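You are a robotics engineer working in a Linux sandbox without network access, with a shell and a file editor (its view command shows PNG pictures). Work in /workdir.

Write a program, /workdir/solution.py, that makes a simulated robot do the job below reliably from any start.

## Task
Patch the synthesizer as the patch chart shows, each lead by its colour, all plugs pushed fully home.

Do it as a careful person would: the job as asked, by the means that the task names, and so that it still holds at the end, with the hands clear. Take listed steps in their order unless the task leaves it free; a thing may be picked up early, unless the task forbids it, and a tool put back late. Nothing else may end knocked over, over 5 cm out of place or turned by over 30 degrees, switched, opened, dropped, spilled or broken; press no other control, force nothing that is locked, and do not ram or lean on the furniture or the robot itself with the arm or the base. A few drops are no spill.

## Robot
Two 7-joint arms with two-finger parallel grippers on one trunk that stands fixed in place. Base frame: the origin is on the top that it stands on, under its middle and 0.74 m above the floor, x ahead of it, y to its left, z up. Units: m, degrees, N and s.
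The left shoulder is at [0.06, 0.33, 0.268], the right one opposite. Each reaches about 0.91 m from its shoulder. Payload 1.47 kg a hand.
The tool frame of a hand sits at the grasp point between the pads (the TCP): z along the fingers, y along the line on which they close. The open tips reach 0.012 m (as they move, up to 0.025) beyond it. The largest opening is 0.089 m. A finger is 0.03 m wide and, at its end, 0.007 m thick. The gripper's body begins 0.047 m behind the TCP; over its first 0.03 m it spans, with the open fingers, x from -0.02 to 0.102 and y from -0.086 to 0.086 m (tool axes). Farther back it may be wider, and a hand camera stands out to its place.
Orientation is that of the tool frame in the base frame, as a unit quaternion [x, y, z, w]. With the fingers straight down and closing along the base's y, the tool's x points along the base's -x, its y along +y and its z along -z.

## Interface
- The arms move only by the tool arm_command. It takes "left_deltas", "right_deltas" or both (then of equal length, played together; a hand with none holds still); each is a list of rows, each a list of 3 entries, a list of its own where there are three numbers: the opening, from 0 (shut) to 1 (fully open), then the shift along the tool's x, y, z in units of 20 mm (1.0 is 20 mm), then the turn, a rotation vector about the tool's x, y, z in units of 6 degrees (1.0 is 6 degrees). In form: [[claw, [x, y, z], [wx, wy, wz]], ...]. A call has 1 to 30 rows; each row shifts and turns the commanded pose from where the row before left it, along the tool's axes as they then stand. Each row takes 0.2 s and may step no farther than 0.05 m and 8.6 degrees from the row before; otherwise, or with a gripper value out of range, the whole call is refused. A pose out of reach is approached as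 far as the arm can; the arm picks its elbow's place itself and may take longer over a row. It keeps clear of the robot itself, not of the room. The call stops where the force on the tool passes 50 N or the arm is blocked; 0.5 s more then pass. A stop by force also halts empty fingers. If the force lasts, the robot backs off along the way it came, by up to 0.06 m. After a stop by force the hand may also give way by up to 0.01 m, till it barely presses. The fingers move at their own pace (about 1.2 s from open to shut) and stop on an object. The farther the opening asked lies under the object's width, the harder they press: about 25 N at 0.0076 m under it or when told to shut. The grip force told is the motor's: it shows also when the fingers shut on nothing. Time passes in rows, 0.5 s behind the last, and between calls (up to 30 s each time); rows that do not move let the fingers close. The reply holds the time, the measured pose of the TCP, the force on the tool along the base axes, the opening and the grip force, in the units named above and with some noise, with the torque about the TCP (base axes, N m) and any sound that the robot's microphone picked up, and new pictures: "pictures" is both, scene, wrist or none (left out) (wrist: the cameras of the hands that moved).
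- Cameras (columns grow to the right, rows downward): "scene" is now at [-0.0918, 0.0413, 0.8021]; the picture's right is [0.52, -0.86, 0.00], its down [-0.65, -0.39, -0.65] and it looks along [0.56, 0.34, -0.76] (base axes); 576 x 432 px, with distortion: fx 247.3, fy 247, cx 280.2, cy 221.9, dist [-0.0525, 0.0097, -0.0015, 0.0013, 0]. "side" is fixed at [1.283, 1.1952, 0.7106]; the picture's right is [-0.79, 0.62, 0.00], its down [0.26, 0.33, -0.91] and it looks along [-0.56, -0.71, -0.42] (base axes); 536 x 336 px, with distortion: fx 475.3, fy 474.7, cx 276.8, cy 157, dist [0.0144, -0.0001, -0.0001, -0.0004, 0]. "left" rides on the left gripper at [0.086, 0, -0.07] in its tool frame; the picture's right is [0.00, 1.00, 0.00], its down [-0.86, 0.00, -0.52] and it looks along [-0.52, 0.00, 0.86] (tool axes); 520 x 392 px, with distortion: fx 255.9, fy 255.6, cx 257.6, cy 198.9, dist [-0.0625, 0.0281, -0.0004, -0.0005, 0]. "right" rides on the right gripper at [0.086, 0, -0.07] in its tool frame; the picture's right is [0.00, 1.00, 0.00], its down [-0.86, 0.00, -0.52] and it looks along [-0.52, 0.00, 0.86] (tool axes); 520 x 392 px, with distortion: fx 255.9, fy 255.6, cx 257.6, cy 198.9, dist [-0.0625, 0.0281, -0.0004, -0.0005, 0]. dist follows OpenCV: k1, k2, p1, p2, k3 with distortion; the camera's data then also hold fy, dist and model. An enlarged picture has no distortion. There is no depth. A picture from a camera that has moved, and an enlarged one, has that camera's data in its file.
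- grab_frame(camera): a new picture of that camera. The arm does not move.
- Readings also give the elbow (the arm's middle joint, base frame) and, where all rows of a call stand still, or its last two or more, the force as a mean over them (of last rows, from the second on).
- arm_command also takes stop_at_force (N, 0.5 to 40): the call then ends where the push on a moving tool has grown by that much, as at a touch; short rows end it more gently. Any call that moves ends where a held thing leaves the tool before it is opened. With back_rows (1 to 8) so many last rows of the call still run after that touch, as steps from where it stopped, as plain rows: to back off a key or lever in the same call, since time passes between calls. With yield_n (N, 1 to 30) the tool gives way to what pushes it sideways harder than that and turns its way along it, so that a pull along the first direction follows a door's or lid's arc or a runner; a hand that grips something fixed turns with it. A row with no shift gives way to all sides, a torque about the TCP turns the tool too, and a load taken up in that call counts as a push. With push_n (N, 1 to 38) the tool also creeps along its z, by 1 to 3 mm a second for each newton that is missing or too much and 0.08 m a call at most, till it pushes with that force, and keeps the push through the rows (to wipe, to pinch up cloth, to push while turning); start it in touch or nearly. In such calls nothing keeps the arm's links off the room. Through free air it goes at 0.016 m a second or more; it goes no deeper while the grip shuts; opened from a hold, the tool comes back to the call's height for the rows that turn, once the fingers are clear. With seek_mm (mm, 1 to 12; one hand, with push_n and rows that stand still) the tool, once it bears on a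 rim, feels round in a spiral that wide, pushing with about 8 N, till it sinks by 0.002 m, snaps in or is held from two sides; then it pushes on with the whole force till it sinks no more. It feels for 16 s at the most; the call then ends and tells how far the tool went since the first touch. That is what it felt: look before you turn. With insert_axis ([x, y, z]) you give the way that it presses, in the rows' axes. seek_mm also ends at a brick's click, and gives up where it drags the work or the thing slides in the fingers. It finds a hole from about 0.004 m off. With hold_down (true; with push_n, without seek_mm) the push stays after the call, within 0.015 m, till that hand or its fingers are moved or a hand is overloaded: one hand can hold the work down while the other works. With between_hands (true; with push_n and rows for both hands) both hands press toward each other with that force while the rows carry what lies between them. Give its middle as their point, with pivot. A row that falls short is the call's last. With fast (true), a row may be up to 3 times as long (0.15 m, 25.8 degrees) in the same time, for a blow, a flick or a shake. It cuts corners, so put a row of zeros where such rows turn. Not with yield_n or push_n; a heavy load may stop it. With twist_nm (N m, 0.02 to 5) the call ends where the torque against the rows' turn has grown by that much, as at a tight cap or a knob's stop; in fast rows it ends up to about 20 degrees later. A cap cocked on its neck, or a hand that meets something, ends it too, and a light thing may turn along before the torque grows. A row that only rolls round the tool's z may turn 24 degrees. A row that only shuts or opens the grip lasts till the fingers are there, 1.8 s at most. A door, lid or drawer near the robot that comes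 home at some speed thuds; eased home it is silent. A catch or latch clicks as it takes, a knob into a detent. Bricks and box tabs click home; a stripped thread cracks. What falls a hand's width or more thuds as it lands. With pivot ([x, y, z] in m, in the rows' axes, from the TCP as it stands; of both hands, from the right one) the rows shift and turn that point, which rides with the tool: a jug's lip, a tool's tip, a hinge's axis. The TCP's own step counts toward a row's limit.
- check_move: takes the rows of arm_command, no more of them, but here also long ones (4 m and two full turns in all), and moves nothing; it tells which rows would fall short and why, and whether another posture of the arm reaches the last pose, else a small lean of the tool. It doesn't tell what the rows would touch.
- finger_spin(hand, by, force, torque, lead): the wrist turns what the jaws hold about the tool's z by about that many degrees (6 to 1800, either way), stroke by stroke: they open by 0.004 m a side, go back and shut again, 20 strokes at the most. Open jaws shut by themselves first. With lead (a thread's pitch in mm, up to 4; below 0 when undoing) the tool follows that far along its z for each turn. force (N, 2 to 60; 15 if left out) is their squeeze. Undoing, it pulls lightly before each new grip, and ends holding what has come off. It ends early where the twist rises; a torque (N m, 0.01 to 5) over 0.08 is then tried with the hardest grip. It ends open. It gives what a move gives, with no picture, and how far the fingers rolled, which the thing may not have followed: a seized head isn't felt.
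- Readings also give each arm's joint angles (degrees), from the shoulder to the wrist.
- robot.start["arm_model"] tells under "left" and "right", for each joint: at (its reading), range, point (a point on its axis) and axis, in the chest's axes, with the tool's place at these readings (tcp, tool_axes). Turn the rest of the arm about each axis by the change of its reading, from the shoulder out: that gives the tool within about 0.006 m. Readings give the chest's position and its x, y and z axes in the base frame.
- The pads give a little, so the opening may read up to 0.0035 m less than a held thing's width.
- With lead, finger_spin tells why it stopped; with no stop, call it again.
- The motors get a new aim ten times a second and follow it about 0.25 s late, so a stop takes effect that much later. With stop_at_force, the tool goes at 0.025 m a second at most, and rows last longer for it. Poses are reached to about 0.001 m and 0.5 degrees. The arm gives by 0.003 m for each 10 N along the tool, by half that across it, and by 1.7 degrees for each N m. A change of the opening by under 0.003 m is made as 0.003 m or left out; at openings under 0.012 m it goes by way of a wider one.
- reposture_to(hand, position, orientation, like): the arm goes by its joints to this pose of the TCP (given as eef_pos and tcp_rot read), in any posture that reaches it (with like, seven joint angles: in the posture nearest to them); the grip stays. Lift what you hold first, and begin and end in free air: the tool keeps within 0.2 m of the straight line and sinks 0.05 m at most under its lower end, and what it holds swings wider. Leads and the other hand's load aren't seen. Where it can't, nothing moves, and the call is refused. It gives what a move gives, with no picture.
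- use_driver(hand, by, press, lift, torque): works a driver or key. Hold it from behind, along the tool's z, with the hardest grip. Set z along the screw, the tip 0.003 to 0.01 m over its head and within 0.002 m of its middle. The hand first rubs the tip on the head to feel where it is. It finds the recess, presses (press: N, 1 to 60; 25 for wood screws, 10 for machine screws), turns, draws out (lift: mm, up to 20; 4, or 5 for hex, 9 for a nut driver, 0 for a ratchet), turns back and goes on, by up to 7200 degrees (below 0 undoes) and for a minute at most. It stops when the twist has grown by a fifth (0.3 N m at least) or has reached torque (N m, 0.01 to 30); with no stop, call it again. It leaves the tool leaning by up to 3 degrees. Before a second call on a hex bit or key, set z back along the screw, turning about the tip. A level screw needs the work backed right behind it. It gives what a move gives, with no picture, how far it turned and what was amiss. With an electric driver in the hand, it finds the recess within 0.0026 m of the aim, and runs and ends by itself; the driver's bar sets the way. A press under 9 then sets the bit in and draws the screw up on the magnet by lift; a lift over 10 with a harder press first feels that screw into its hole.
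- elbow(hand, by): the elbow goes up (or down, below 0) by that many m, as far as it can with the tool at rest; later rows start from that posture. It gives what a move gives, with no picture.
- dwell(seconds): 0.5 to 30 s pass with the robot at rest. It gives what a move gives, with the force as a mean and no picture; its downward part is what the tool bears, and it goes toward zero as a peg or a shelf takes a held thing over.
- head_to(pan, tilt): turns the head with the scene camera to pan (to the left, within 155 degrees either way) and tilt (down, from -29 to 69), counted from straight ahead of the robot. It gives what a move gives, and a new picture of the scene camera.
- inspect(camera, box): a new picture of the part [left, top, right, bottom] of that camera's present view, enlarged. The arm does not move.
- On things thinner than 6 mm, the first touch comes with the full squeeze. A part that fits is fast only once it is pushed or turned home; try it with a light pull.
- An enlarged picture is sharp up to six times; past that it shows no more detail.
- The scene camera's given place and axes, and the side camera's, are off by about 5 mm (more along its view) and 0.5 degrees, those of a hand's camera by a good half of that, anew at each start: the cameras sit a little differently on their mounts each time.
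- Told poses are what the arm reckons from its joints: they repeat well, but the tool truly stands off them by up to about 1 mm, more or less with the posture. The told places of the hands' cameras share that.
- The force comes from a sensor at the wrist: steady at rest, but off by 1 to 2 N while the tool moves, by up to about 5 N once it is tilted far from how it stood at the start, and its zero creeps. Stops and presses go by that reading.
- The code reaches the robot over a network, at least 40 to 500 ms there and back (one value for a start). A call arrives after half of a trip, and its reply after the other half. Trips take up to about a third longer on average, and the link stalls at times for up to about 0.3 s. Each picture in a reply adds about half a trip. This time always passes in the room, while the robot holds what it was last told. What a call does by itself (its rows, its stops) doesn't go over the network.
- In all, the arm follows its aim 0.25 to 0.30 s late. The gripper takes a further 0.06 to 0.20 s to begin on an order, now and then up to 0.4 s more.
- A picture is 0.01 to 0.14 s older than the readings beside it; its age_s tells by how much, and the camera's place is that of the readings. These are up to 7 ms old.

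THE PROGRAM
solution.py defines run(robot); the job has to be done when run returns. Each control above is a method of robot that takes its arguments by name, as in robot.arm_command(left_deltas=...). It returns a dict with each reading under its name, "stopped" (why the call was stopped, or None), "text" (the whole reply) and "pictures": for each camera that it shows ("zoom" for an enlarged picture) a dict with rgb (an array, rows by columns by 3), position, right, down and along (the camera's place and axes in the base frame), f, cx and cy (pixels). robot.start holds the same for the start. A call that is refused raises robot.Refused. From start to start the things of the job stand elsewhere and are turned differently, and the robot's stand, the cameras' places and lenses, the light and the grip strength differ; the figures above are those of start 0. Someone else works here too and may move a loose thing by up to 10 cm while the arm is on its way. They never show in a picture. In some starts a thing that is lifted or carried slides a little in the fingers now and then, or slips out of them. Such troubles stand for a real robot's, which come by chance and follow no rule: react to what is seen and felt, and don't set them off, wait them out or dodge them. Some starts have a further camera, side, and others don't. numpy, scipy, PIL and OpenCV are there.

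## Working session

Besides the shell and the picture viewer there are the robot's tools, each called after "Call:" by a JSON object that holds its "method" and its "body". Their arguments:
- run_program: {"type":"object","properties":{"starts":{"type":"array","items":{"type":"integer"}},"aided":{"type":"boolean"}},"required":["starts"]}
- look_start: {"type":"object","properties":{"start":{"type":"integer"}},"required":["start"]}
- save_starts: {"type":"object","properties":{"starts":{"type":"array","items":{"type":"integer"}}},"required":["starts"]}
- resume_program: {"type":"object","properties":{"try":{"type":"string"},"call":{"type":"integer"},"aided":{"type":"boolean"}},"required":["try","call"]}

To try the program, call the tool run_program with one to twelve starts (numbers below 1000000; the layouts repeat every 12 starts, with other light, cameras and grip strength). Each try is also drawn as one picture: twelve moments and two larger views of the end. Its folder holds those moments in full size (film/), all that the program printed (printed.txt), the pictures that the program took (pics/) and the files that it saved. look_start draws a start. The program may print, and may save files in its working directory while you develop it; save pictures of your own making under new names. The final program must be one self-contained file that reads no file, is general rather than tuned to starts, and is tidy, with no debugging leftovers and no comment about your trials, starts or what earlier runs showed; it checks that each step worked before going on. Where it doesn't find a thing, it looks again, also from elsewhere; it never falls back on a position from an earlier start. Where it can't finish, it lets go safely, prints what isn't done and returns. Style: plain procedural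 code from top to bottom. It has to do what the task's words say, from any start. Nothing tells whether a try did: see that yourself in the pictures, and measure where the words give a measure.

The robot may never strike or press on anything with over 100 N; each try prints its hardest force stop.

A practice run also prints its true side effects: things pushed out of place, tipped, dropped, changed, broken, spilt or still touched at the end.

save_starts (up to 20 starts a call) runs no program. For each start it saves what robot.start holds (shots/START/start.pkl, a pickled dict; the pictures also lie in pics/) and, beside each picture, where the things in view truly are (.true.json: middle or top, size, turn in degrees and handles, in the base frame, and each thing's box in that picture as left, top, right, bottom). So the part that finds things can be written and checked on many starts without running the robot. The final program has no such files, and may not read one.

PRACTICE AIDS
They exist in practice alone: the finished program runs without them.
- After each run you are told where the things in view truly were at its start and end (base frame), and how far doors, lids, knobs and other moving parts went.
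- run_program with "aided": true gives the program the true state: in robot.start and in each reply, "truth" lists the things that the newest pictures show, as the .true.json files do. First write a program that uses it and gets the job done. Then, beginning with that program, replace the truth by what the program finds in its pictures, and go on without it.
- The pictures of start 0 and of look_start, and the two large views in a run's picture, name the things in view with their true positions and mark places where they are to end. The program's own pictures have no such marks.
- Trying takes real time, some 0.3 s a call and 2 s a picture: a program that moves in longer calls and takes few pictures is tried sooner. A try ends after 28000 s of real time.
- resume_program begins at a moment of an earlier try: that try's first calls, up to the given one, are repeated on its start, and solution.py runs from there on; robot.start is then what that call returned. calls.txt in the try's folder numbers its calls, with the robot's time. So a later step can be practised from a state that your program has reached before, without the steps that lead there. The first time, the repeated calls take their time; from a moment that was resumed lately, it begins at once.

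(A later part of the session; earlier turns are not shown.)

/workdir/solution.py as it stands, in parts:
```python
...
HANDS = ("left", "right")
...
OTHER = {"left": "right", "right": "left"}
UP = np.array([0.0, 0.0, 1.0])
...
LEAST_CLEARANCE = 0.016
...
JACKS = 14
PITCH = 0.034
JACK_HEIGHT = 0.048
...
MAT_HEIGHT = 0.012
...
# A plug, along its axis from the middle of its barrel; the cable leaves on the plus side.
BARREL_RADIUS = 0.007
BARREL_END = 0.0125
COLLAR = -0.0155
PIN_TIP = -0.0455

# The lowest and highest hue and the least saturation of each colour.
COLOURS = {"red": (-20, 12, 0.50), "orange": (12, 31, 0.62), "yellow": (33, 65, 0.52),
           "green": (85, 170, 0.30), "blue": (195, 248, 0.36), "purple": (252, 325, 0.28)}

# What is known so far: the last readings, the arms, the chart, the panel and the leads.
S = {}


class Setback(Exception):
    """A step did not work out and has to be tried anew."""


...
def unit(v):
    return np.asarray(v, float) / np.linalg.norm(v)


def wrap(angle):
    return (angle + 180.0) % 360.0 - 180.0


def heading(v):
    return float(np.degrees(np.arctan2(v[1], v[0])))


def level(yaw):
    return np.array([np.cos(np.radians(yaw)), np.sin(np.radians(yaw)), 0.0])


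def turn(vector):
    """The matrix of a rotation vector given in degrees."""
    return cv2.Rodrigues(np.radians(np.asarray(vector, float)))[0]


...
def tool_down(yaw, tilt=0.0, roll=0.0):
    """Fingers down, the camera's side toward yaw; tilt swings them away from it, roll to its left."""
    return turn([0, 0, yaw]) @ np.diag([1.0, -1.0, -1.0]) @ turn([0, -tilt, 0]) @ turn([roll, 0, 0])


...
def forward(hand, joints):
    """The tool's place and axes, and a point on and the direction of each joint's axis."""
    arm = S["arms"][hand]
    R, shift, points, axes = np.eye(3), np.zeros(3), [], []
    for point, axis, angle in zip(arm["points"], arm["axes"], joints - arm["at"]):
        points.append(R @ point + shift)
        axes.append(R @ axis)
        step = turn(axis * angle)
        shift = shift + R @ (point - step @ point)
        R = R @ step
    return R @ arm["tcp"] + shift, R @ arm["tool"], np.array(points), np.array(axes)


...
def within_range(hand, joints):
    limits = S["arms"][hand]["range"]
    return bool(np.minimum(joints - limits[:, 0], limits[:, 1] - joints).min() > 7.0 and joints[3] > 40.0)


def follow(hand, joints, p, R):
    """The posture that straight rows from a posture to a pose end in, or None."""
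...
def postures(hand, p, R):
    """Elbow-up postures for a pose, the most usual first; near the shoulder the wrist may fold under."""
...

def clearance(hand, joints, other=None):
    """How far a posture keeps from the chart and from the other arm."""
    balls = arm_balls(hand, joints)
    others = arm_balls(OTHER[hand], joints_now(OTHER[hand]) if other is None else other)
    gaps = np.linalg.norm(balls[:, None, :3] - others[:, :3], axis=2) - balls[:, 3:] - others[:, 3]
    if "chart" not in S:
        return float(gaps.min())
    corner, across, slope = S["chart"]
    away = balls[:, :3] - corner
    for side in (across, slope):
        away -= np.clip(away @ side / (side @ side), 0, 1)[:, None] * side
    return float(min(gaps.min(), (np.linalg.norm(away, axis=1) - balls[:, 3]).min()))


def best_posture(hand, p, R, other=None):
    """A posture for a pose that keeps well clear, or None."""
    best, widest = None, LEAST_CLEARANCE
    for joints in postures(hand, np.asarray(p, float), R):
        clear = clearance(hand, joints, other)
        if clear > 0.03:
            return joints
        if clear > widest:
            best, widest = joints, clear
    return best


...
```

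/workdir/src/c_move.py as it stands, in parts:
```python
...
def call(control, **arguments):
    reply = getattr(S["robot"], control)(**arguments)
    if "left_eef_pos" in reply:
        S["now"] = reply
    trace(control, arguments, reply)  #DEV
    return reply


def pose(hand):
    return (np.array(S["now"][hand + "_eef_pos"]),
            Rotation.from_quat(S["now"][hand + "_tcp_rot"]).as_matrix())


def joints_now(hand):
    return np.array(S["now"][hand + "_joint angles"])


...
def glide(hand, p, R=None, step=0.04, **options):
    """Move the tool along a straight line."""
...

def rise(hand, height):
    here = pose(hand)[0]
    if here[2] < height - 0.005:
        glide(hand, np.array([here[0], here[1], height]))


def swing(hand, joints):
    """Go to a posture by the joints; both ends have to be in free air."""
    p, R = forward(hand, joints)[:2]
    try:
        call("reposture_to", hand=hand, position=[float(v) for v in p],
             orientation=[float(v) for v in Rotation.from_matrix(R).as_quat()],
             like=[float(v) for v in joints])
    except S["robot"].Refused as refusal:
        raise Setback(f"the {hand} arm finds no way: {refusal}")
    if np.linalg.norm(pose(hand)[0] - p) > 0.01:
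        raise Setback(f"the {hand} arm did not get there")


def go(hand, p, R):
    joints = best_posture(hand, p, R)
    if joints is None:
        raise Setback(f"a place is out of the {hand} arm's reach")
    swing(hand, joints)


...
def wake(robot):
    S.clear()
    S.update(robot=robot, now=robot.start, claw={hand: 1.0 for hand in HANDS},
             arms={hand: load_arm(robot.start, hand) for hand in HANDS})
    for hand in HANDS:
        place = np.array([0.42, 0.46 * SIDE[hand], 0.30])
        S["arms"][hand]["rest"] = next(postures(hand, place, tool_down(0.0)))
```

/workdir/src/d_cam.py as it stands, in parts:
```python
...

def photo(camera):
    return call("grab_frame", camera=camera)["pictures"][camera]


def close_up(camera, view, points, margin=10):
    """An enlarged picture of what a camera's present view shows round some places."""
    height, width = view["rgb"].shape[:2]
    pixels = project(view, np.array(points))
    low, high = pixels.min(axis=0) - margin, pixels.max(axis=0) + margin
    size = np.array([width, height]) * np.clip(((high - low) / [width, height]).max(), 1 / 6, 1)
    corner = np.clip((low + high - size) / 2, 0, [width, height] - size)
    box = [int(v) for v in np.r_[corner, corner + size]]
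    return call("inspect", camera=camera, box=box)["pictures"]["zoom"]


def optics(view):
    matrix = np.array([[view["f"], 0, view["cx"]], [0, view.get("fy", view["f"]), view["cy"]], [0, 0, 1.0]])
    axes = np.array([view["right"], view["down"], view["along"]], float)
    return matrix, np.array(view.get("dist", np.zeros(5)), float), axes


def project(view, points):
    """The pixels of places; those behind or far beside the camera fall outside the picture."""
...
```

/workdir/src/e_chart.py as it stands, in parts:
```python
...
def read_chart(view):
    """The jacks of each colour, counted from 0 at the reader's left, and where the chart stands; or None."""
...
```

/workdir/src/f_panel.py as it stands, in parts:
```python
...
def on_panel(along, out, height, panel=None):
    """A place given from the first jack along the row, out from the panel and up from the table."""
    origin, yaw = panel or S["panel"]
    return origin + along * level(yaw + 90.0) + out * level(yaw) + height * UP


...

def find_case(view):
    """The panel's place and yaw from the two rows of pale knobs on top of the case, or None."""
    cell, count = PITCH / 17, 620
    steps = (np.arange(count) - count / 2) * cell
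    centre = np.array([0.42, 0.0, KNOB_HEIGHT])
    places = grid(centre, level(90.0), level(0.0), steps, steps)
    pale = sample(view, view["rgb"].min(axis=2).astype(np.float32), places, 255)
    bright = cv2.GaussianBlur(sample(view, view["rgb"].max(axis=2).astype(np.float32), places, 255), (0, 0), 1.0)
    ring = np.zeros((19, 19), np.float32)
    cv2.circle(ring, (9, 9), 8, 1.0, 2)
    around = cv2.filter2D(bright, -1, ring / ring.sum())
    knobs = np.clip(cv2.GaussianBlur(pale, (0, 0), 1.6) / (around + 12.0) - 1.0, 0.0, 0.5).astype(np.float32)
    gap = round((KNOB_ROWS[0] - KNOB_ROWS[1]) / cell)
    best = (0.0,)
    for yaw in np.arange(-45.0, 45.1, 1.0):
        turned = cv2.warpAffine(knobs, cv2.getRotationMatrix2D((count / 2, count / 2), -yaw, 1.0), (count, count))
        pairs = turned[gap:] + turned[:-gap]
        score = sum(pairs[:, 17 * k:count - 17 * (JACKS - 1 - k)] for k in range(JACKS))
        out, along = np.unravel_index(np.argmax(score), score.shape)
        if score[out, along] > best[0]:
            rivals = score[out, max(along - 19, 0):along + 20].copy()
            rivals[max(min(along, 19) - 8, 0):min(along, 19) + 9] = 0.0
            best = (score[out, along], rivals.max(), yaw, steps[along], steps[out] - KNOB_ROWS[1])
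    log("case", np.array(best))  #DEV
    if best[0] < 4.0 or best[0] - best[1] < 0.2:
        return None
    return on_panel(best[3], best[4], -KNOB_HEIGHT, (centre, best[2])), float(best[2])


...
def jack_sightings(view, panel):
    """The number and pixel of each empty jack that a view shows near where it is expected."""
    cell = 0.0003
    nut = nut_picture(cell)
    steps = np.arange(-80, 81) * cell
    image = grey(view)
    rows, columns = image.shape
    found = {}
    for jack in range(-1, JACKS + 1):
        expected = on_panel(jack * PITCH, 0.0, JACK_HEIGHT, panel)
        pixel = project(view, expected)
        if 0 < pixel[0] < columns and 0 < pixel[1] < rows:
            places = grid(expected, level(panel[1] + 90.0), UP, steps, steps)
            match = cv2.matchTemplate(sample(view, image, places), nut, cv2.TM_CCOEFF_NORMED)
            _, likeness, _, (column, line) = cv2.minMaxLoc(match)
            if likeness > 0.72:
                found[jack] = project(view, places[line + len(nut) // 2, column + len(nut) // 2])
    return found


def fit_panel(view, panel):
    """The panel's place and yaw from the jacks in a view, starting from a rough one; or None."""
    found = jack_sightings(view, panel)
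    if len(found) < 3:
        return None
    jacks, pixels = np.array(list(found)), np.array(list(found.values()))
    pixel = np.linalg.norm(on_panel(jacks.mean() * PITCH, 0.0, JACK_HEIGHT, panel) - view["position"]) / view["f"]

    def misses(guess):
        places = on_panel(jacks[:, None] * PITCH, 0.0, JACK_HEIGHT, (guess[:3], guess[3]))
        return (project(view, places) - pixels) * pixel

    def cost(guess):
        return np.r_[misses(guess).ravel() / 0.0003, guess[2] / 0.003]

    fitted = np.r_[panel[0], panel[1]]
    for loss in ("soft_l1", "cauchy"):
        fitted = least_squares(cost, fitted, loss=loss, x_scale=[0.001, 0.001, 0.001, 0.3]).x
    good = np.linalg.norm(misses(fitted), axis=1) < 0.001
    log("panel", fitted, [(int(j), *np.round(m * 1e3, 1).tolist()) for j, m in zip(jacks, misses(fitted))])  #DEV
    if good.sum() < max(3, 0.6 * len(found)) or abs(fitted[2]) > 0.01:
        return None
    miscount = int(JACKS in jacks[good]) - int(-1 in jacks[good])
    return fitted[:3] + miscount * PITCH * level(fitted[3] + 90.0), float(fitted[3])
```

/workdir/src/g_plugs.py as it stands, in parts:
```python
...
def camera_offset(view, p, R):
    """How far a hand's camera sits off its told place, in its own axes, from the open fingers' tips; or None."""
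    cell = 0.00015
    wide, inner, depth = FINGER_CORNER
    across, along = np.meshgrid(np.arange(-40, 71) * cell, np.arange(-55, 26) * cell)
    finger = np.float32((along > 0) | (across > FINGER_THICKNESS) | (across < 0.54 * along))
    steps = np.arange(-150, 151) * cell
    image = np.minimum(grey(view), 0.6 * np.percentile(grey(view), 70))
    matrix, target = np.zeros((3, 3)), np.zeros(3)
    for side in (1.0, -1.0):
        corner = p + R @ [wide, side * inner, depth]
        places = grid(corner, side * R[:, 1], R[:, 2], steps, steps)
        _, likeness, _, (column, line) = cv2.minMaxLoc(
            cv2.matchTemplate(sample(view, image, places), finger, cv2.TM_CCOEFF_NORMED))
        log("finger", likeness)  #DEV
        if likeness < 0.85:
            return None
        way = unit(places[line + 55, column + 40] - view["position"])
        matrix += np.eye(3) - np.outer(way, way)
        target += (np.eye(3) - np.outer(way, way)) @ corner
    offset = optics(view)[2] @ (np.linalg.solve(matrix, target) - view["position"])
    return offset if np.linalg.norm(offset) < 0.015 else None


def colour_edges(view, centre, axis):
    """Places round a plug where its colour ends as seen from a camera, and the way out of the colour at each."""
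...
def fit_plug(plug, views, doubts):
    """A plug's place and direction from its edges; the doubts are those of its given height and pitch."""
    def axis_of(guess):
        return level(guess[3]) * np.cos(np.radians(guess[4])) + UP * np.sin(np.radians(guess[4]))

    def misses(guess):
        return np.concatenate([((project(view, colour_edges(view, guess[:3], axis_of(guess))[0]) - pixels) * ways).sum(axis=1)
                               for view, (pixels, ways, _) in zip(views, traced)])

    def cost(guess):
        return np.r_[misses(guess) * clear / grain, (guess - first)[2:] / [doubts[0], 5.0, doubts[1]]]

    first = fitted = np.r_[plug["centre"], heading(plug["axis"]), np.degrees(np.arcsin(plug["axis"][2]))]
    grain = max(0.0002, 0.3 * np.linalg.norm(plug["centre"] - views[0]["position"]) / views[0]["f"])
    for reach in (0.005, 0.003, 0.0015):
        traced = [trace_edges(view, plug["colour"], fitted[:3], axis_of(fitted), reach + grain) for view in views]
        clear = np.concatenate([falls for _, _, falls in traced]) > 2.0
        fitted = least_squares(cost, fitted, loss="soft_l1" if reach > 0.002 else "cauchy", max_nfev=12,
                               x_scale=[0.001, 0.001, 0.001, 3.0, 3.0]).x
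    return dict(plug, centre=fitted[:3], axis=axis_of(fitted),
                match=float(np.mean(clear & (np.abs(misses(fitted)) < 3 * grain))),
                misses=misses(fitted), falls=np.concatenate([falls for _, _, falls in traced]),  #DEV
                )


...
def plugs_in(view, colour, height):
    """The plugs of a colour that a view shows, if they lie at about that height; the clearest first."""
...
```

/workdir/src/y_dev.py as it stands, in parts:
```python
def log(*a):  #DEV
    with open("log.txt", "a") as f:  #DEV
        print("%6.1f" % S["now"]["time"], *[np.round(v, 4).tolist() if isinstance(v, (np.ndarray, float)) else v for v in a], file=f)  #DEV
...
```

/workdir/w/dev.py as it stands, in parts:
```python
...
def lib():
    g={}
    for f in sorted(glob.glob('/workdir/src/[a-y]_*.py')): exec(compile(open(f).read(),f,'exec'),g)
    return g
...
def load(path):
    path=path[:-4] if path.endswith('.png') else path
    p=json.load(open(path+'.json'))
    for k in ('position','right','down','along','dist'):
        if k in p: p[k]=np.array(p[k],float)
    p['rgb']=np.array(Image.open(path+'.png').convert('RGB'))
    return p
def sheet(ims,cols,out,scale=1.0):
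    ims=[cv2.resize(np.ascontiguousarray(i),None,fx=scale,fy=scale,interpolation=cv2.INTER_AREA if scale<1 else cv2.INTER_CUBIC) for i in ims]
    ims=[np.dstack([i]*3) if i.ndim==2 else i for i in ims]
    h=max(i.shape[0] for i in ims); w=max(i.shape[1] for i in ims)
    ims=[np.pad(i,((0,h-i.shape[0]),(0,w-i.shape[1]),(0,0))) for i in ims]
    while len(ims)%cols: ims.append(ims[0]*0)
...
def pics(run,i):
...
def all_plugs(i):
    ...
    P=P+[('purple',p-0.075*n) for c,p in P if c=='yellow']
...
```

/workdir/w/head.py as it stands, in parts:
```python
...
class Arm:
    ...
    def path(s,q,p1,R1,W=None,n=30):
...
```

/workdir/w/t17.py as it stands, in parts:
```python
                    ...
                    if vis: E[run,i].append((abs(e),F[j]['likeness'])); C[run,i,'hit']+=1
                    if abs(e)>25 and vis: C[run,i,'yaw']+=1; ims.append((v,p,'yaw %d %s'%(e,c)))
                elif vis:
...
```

```bash
cd /workdir && python3 - <<'E'
def sub(f,*pairs):
    s=open(f).read()
    for a,b in zip(pairs[::2],pairs[1::2]):
        assert s.count(a)==1,(f,a,s.count(a))
        s=s.replace(a,b)
    open(f,'w').write(s)
open('w/ed.py','w').write('''def sub(f,*pairs):
    f='/workdir/src/'+f
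    s=open(f).read()
    for a,b in zip(pairs[::2],pairs[1::2]):
        assert s.count(a)==1,(f,a,s.count(a))
        s=s.replace(a,b)
    open(f,'w').write(s)
def cut(f,start,end,new):
    f='/workdir/src/'+f
    s=open(f).read(); a=s.index(start); b=s.index(end,a+1) if end else len(s)
    open(f,'w').write(s[:a]+new+s[b:])
''')
import sys; sys.path.insert(0,'w')
from ed import sub,cut
sub('a_head.py','BARREL_RADIUS = 0.007\nBARREL_END = 0.0125\n','BARREL_RADIUS = 0.0068\nBARREL_END = 0.01245\n','SLEEVE_END = 0.0225','SLEEVE_END = 0.02215',
'PIN_TIP = -0.0455\n','''PIN_TIP = -0.0455
LYING_HEIGHTS = (0.007, MAT_HEIGHT + 0.007)

# The grip on a plug: the opening before and after it, and the TCP behind and above the barrel's middle.
GRIP_OPENING = 0.027
RELEASE_OPENING = 0.021
GRIP_BACK = 0.0045
GRIP_DEPTH = 0.020

# A lead that is let down by one plug drops the other one this far to the side that it bends to.
LEAD_SPREAD = 0.048
CARRY_HEIGHT = 0.155
''')
sub('b_arm.py','''    limits = S["arms"][hand]["range"]
    return bool(np.minimum(joints - limits[:, 0], limits[:, 1] - joints).min() > 7.0 and joints[3] > 40.0)
''','''    arm = S["arms"][hand]
    margins = np.minimum(joints - arm["range"][:, 0], arm["range"][:, 1] - joints)
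    return bool(margins.min() > 6.0 and 40.0 < joints[3] < (163.0 if arm["flipped"] else 180.0))
''')
cut('b_arm.py','def best_posture',None,'''def best_posture(hand, p, R, onward=None):
    """A posture for a pose that keeps well clear, also at a pose that it goes on to in a line; or None."""
    best, widest = None, LEAST_CLEARANCE
    for joints in postures(hand, np.asarray(p, float), R):
        last = joints if onward is None else follow(hand, joints, *onward)
        clear = 0.0 if last is None else min(clearance(hand, joints), clearance(hand, last))
        if clear > 0.03:
            return joints
        if clear > widest:
            best, widest = joints, clear
    return best


def leaning_posture(hand, p, yaw, leans=(0.0, 15.0, 30.0, 45.0)):
    """A posture for a place with the fingers down, or swung outward no more than it takes; or None."""
    hinge = unit(np.cross(p - S["arms"][hand]["points"][0], UP))
    for lean in leans:
        joints = best_posture(hand, p, turn(hinge * lean) @ tool_down(yaw))
        if joints is not None:
            return joints
    return None


''')
sub('b_arm.py','def clearance(hand, joints, other=None):','def clearance(hand, joints):','joints_now(OTHER[hand]) if other is None else other','joints_now(OTHER[hand])')
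sub('c_move.py','''claw={hand: 1.0 for hand in HANDS},
''','''claw={hand: 1.0 for hand in HANDS}, home={}, tried=[], held=None,
             offset={camera: np.zeros(3) for camera in HANDS + ("scene",)},
''','''def rise(''','''def line_up(hand, p, R):
    """Move to a pose close by and take out what is left of the error."""
    for _ in range(3):
        glide(hand, p, R, step=0.01)
        if np.linalg.norm(pose(hand)[0] - p) < 0.0005:
            break


def rise(''','''    """Go to a posture by the joints; both ends have to be in free air."""
''','''    """Go to a posture by the joints; both ends have to be in free air."""
    if joints is None:
        raise Setback(f"a place is out of the {hand} arm's reach")
    log("swing", hand, min(clearance(hand, joints_now(hand) + (joints - joints_now(hand)) * s) for s in np.linspace(0, 1, 12)))  #DEV
''','''    joints = best_posture(hand, p, R)
    if joints is None:
        raise Setback(f"a place is out of the {hand} arm's reach")
    swing(hand, joints)
''','''    swing(hand, best_posture(hand, p, R))
''')
sub('d_cam.py','''def photo(camera):
    return call("grab_frame", camera=camera)["pictures"][camera]
''','''def mounted(camera, view):
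    """A view with its camera's place put right."""
    return dict(view, position=np.array(view["position"]) + optics(view)[2].T @ S["offset"][camera])


def photo(camera):
    return mounted(camera, call("grab_frame", camera=camera)["pictures"][camera])


def enlarged(camera, box):
    return mounted(camera, call("inspect", camera=camera, box=[int(v) for v in box])["pictures"]["zoom"])
''','''    box = [int(v) for v in np.r_[corner, corner + size]]
    return call("inspect", camera=camera, box=box)["pictures"]["zoom"]
''','''    return enlarged(camera, np.r_[corner, corner + size])
''')
sub('f_panel.py','''        if 0 < pixel[0] < columns and 0 < pixel[1] < rows:''','''        if jack not in S["home"] and 0 < pixel[0] < columns and 0 < pixel[1] < rows:''',
'''def find_case''','''def row_ends(panel):
    return on_panel(np.array([[0.0], [(JACKS - 1) * PITCH]]), 0.0, 0.0, panel)[:, :2]


def find_case''')
cut('f_panel.py','def fit_panel',None,'''def fit_panel(view, panel, doubt, fewest=1):
    """The panel's place and yaw from the jacks in a view and an earlier guess, good to some doubt; or None."""
    found = jack_sightings(view, panel)
    if len(found) < fewest:
        return None
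    jacks, pixels = np.array(list(found)), np.array(list(found.values()))
    pixel = np.linalg.norm(on_panel(jacks.mean() * PITCH, 0.0, JACK_HEIGHT, panel) - view["position"]) / view["f"]

    def misses(guess):
        places = on_panel(jacks[:, None] * PITCH, 0.0, JACK_HEIGHT, (guess[:3], guess[3]))
        return (project(view, places) - pixels) * pixel

    def cost(guess):
        moved = row_ends((guess[:3], guess[3])) - row_ends(panel)
        return np.r_[misses(guess).ravel() / 0.0003, moved.ravel() / doubt, guess[2] / 0.0007]

    fitted = np.r_[panel[0], panel[1]]
    for loss in ("soft_l1", "cauchy"):
        fitted = least_squares(cost, fitted, loss=loss, x_scale=[0.001, 0.001, 0.001, 0.3]).x
    good = np.linalg.norm(misses(fitted), axis=1) < 0.001
    log("panel", fitted, [(int(j), *np.round(m * 1e3, 1).tolist()) for j, m in zip(jacks, misses(fitted))])  #DEV
    if good.sum() < max(fewest, 0.5 * len(found)) or abs(fitted[2]) > 0.006:
        return None
    miscount = int(JACKS in jacks[good]) - int(-1 in jacks[good]) if good.sum() > 3 else 0
    return fitted[:3] + miscount * PITCH * level(fitted[3] + 90.0), float(fitted[3])


''')
sub('g_plugs.py','''        return np.concatenate([((project(view, colour_edges(view, guess[:3], axis_of(guess))[0]) - pixels) * ways).sum(axis=1)
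                               for view, (pixels, ways, _) in zip(views, traced)])
''','''        drawn = [project(view, colour_edges(view, guess[:3], axis_of(guess))[0]) for view in views]
        return ((np.vstack(drawn) - pixels) * ways).sum(axis=1) - plug.get("quirks", 0.0)
''','''        clear = np.concatenate([falls for _, _, falls in traced]) > 2.0
''','''        pixels, ways, falls = [np.concatenate(part) for part in zip(*traced)]
        clear = falls > 1.5
''','''    return dict(plug, centre=fitted[:3], axis=axis_of(fitted),
                match=float(np.mean(clear & (np.abs(misses(fitted)) < 3 * grain))),
                misses=misses(fitted), falls=np.concatenate([falls for _, _, falls in traced]),  #DEV
                )
''','''    return dict(plug, centre=fitted[:3], axis=axis_of(fitted), misses=misses(fitted) * clear,
                match=float(np.mean(clear & (np.abs(misses(fitted)) < 3 * grain))))
''')
E
cat > w/t21.py <<'E'
import sys; sys.path.insert(0,'w')
from dev import *
g=lib(); L=[]; g['log']=lambda *a: L.append(a); globals().update(g)
from collections import Counter,defaultdict
C=Counter(); E=defaultdict(list); ims=[]; FA=[]
import time; t0=time.time()
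for run,starts,idx in ((11,range(108,120),(2,3,4,5,7,12,16,20)),):
  for s in starts:
    P=pics(run,s); T=all_plugs(s); S['chart']=read_chart(load(pics(11,108+s%12)[11]))[1]
    for i in idx:
        v=load(P[i]); H,W=v['rgb'].shape[:2]
        for c in COLOURS:
            F=plugs_in(v,c,0.013); used=set()
            for k,p,t in T:
                if k!=c: continue
                px=project(v,np.array([p-0.04*t,p+0.035*t]))
                vis=(px>0).all() and (px<[W,H]).all()
                d=[np.linalg.norm(f['centre']-p) for f in F]
                if d and min(d)<0.021:
                    j=int(np.argmin(d)); used.add(j); e=wrap(heading(F[j]['axis'])-heading(t))
                    if vis: E[run,i].append((abs(e),F[j]['likeness'],F[j]['match'])); C[run,i,'hit']+=1
                    if abs(e)>25 and vis: C[run,i,'yaw']+=1; ims.append((v,p,'yaw %d %s'%(e,c)))
                elif vis:
                    x,y=project(v,p).astype(int)
                    if i in(1,2,3) or v['value'][y,x]>45: C[run,i,'miss']+=1; ims.append((v,p,'miss '+c))
            for j,f in enumerate(F):
                if j not in used: C[run,i,'false']+=1; ims.append((v,f['centre'],'F %.1f %.2f %s'%(f['likeness'],f['match'],c)))
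for k in E: print(k,[C[k+(w,)] for w in('hit','miss','false','yaw')],np.percentile(np.array(E[k])[:,0],[50,90,100]).round(0),np.percentile(np.array(E[k])[:,1],[0,10,50]).round(2),np.percentile(np.array(E[k])[:,2],[0,10,50]).round(2))
print(len(ims),time.time()-t0)
out=[]
for v,p,t in ims[::max(1,len(ims)//96)][:96]:
    x,y=project(v,p); r=0.06*v['f']/((p-v['position'])@v['along'])
    im=cv2.warpAffine(v['rgb'],np.array([[70/r,0,70-70/r*x],[0,70/r,70-70/r*y]]),(140,140)); cv2.putText(im,t,(2,12),0,0.4,(0,255,255)); out.append(im)
sheet(out,12,'w/a.png')
E
python3 w/t21.py
```

```text
(11, 2) [48, 0, 0, 0] [1. 4. 5.] [2.47 2.48 2.5 ] [0.74 0.74 1.  ]
(11, 3) [48, 0, 0, 0] [1. 2. 3.] [2.47 2.5  2.5 ] [1. 1. 1.]
(11, 4) [56, 0, 6, 0] [1. 3. 6.] [2.1  2.23 2.43] [1. 1. 1.]
(11, 7) [56, 13, 5, 3] [ 1.  2. 51.] [1.87 2.49 2.5 ] [0.59 1.   1.  ]
(11, 12) [69, 7, 4, 0] [ 1.  3. 12.] [1.97 2.5  2.5 ] [0.37 1.   1.  ]
(11, 16) [42, 3, 2, 0] [ 2.  4. 13.] [2.31 2.38 2.45] [0.74 0.97 1.  ]
(11, 20) [46, 5, 0, 0] [ 2.  6. 13.] [2.37 2.42 2.47] [0.67 0.78 1.  ]
(11, 5) [6, 2, 1, 0] [0. 1. 1.] [2.5 2.5 2.5] [1. 1. 1.]
51 22.452404499053955
```

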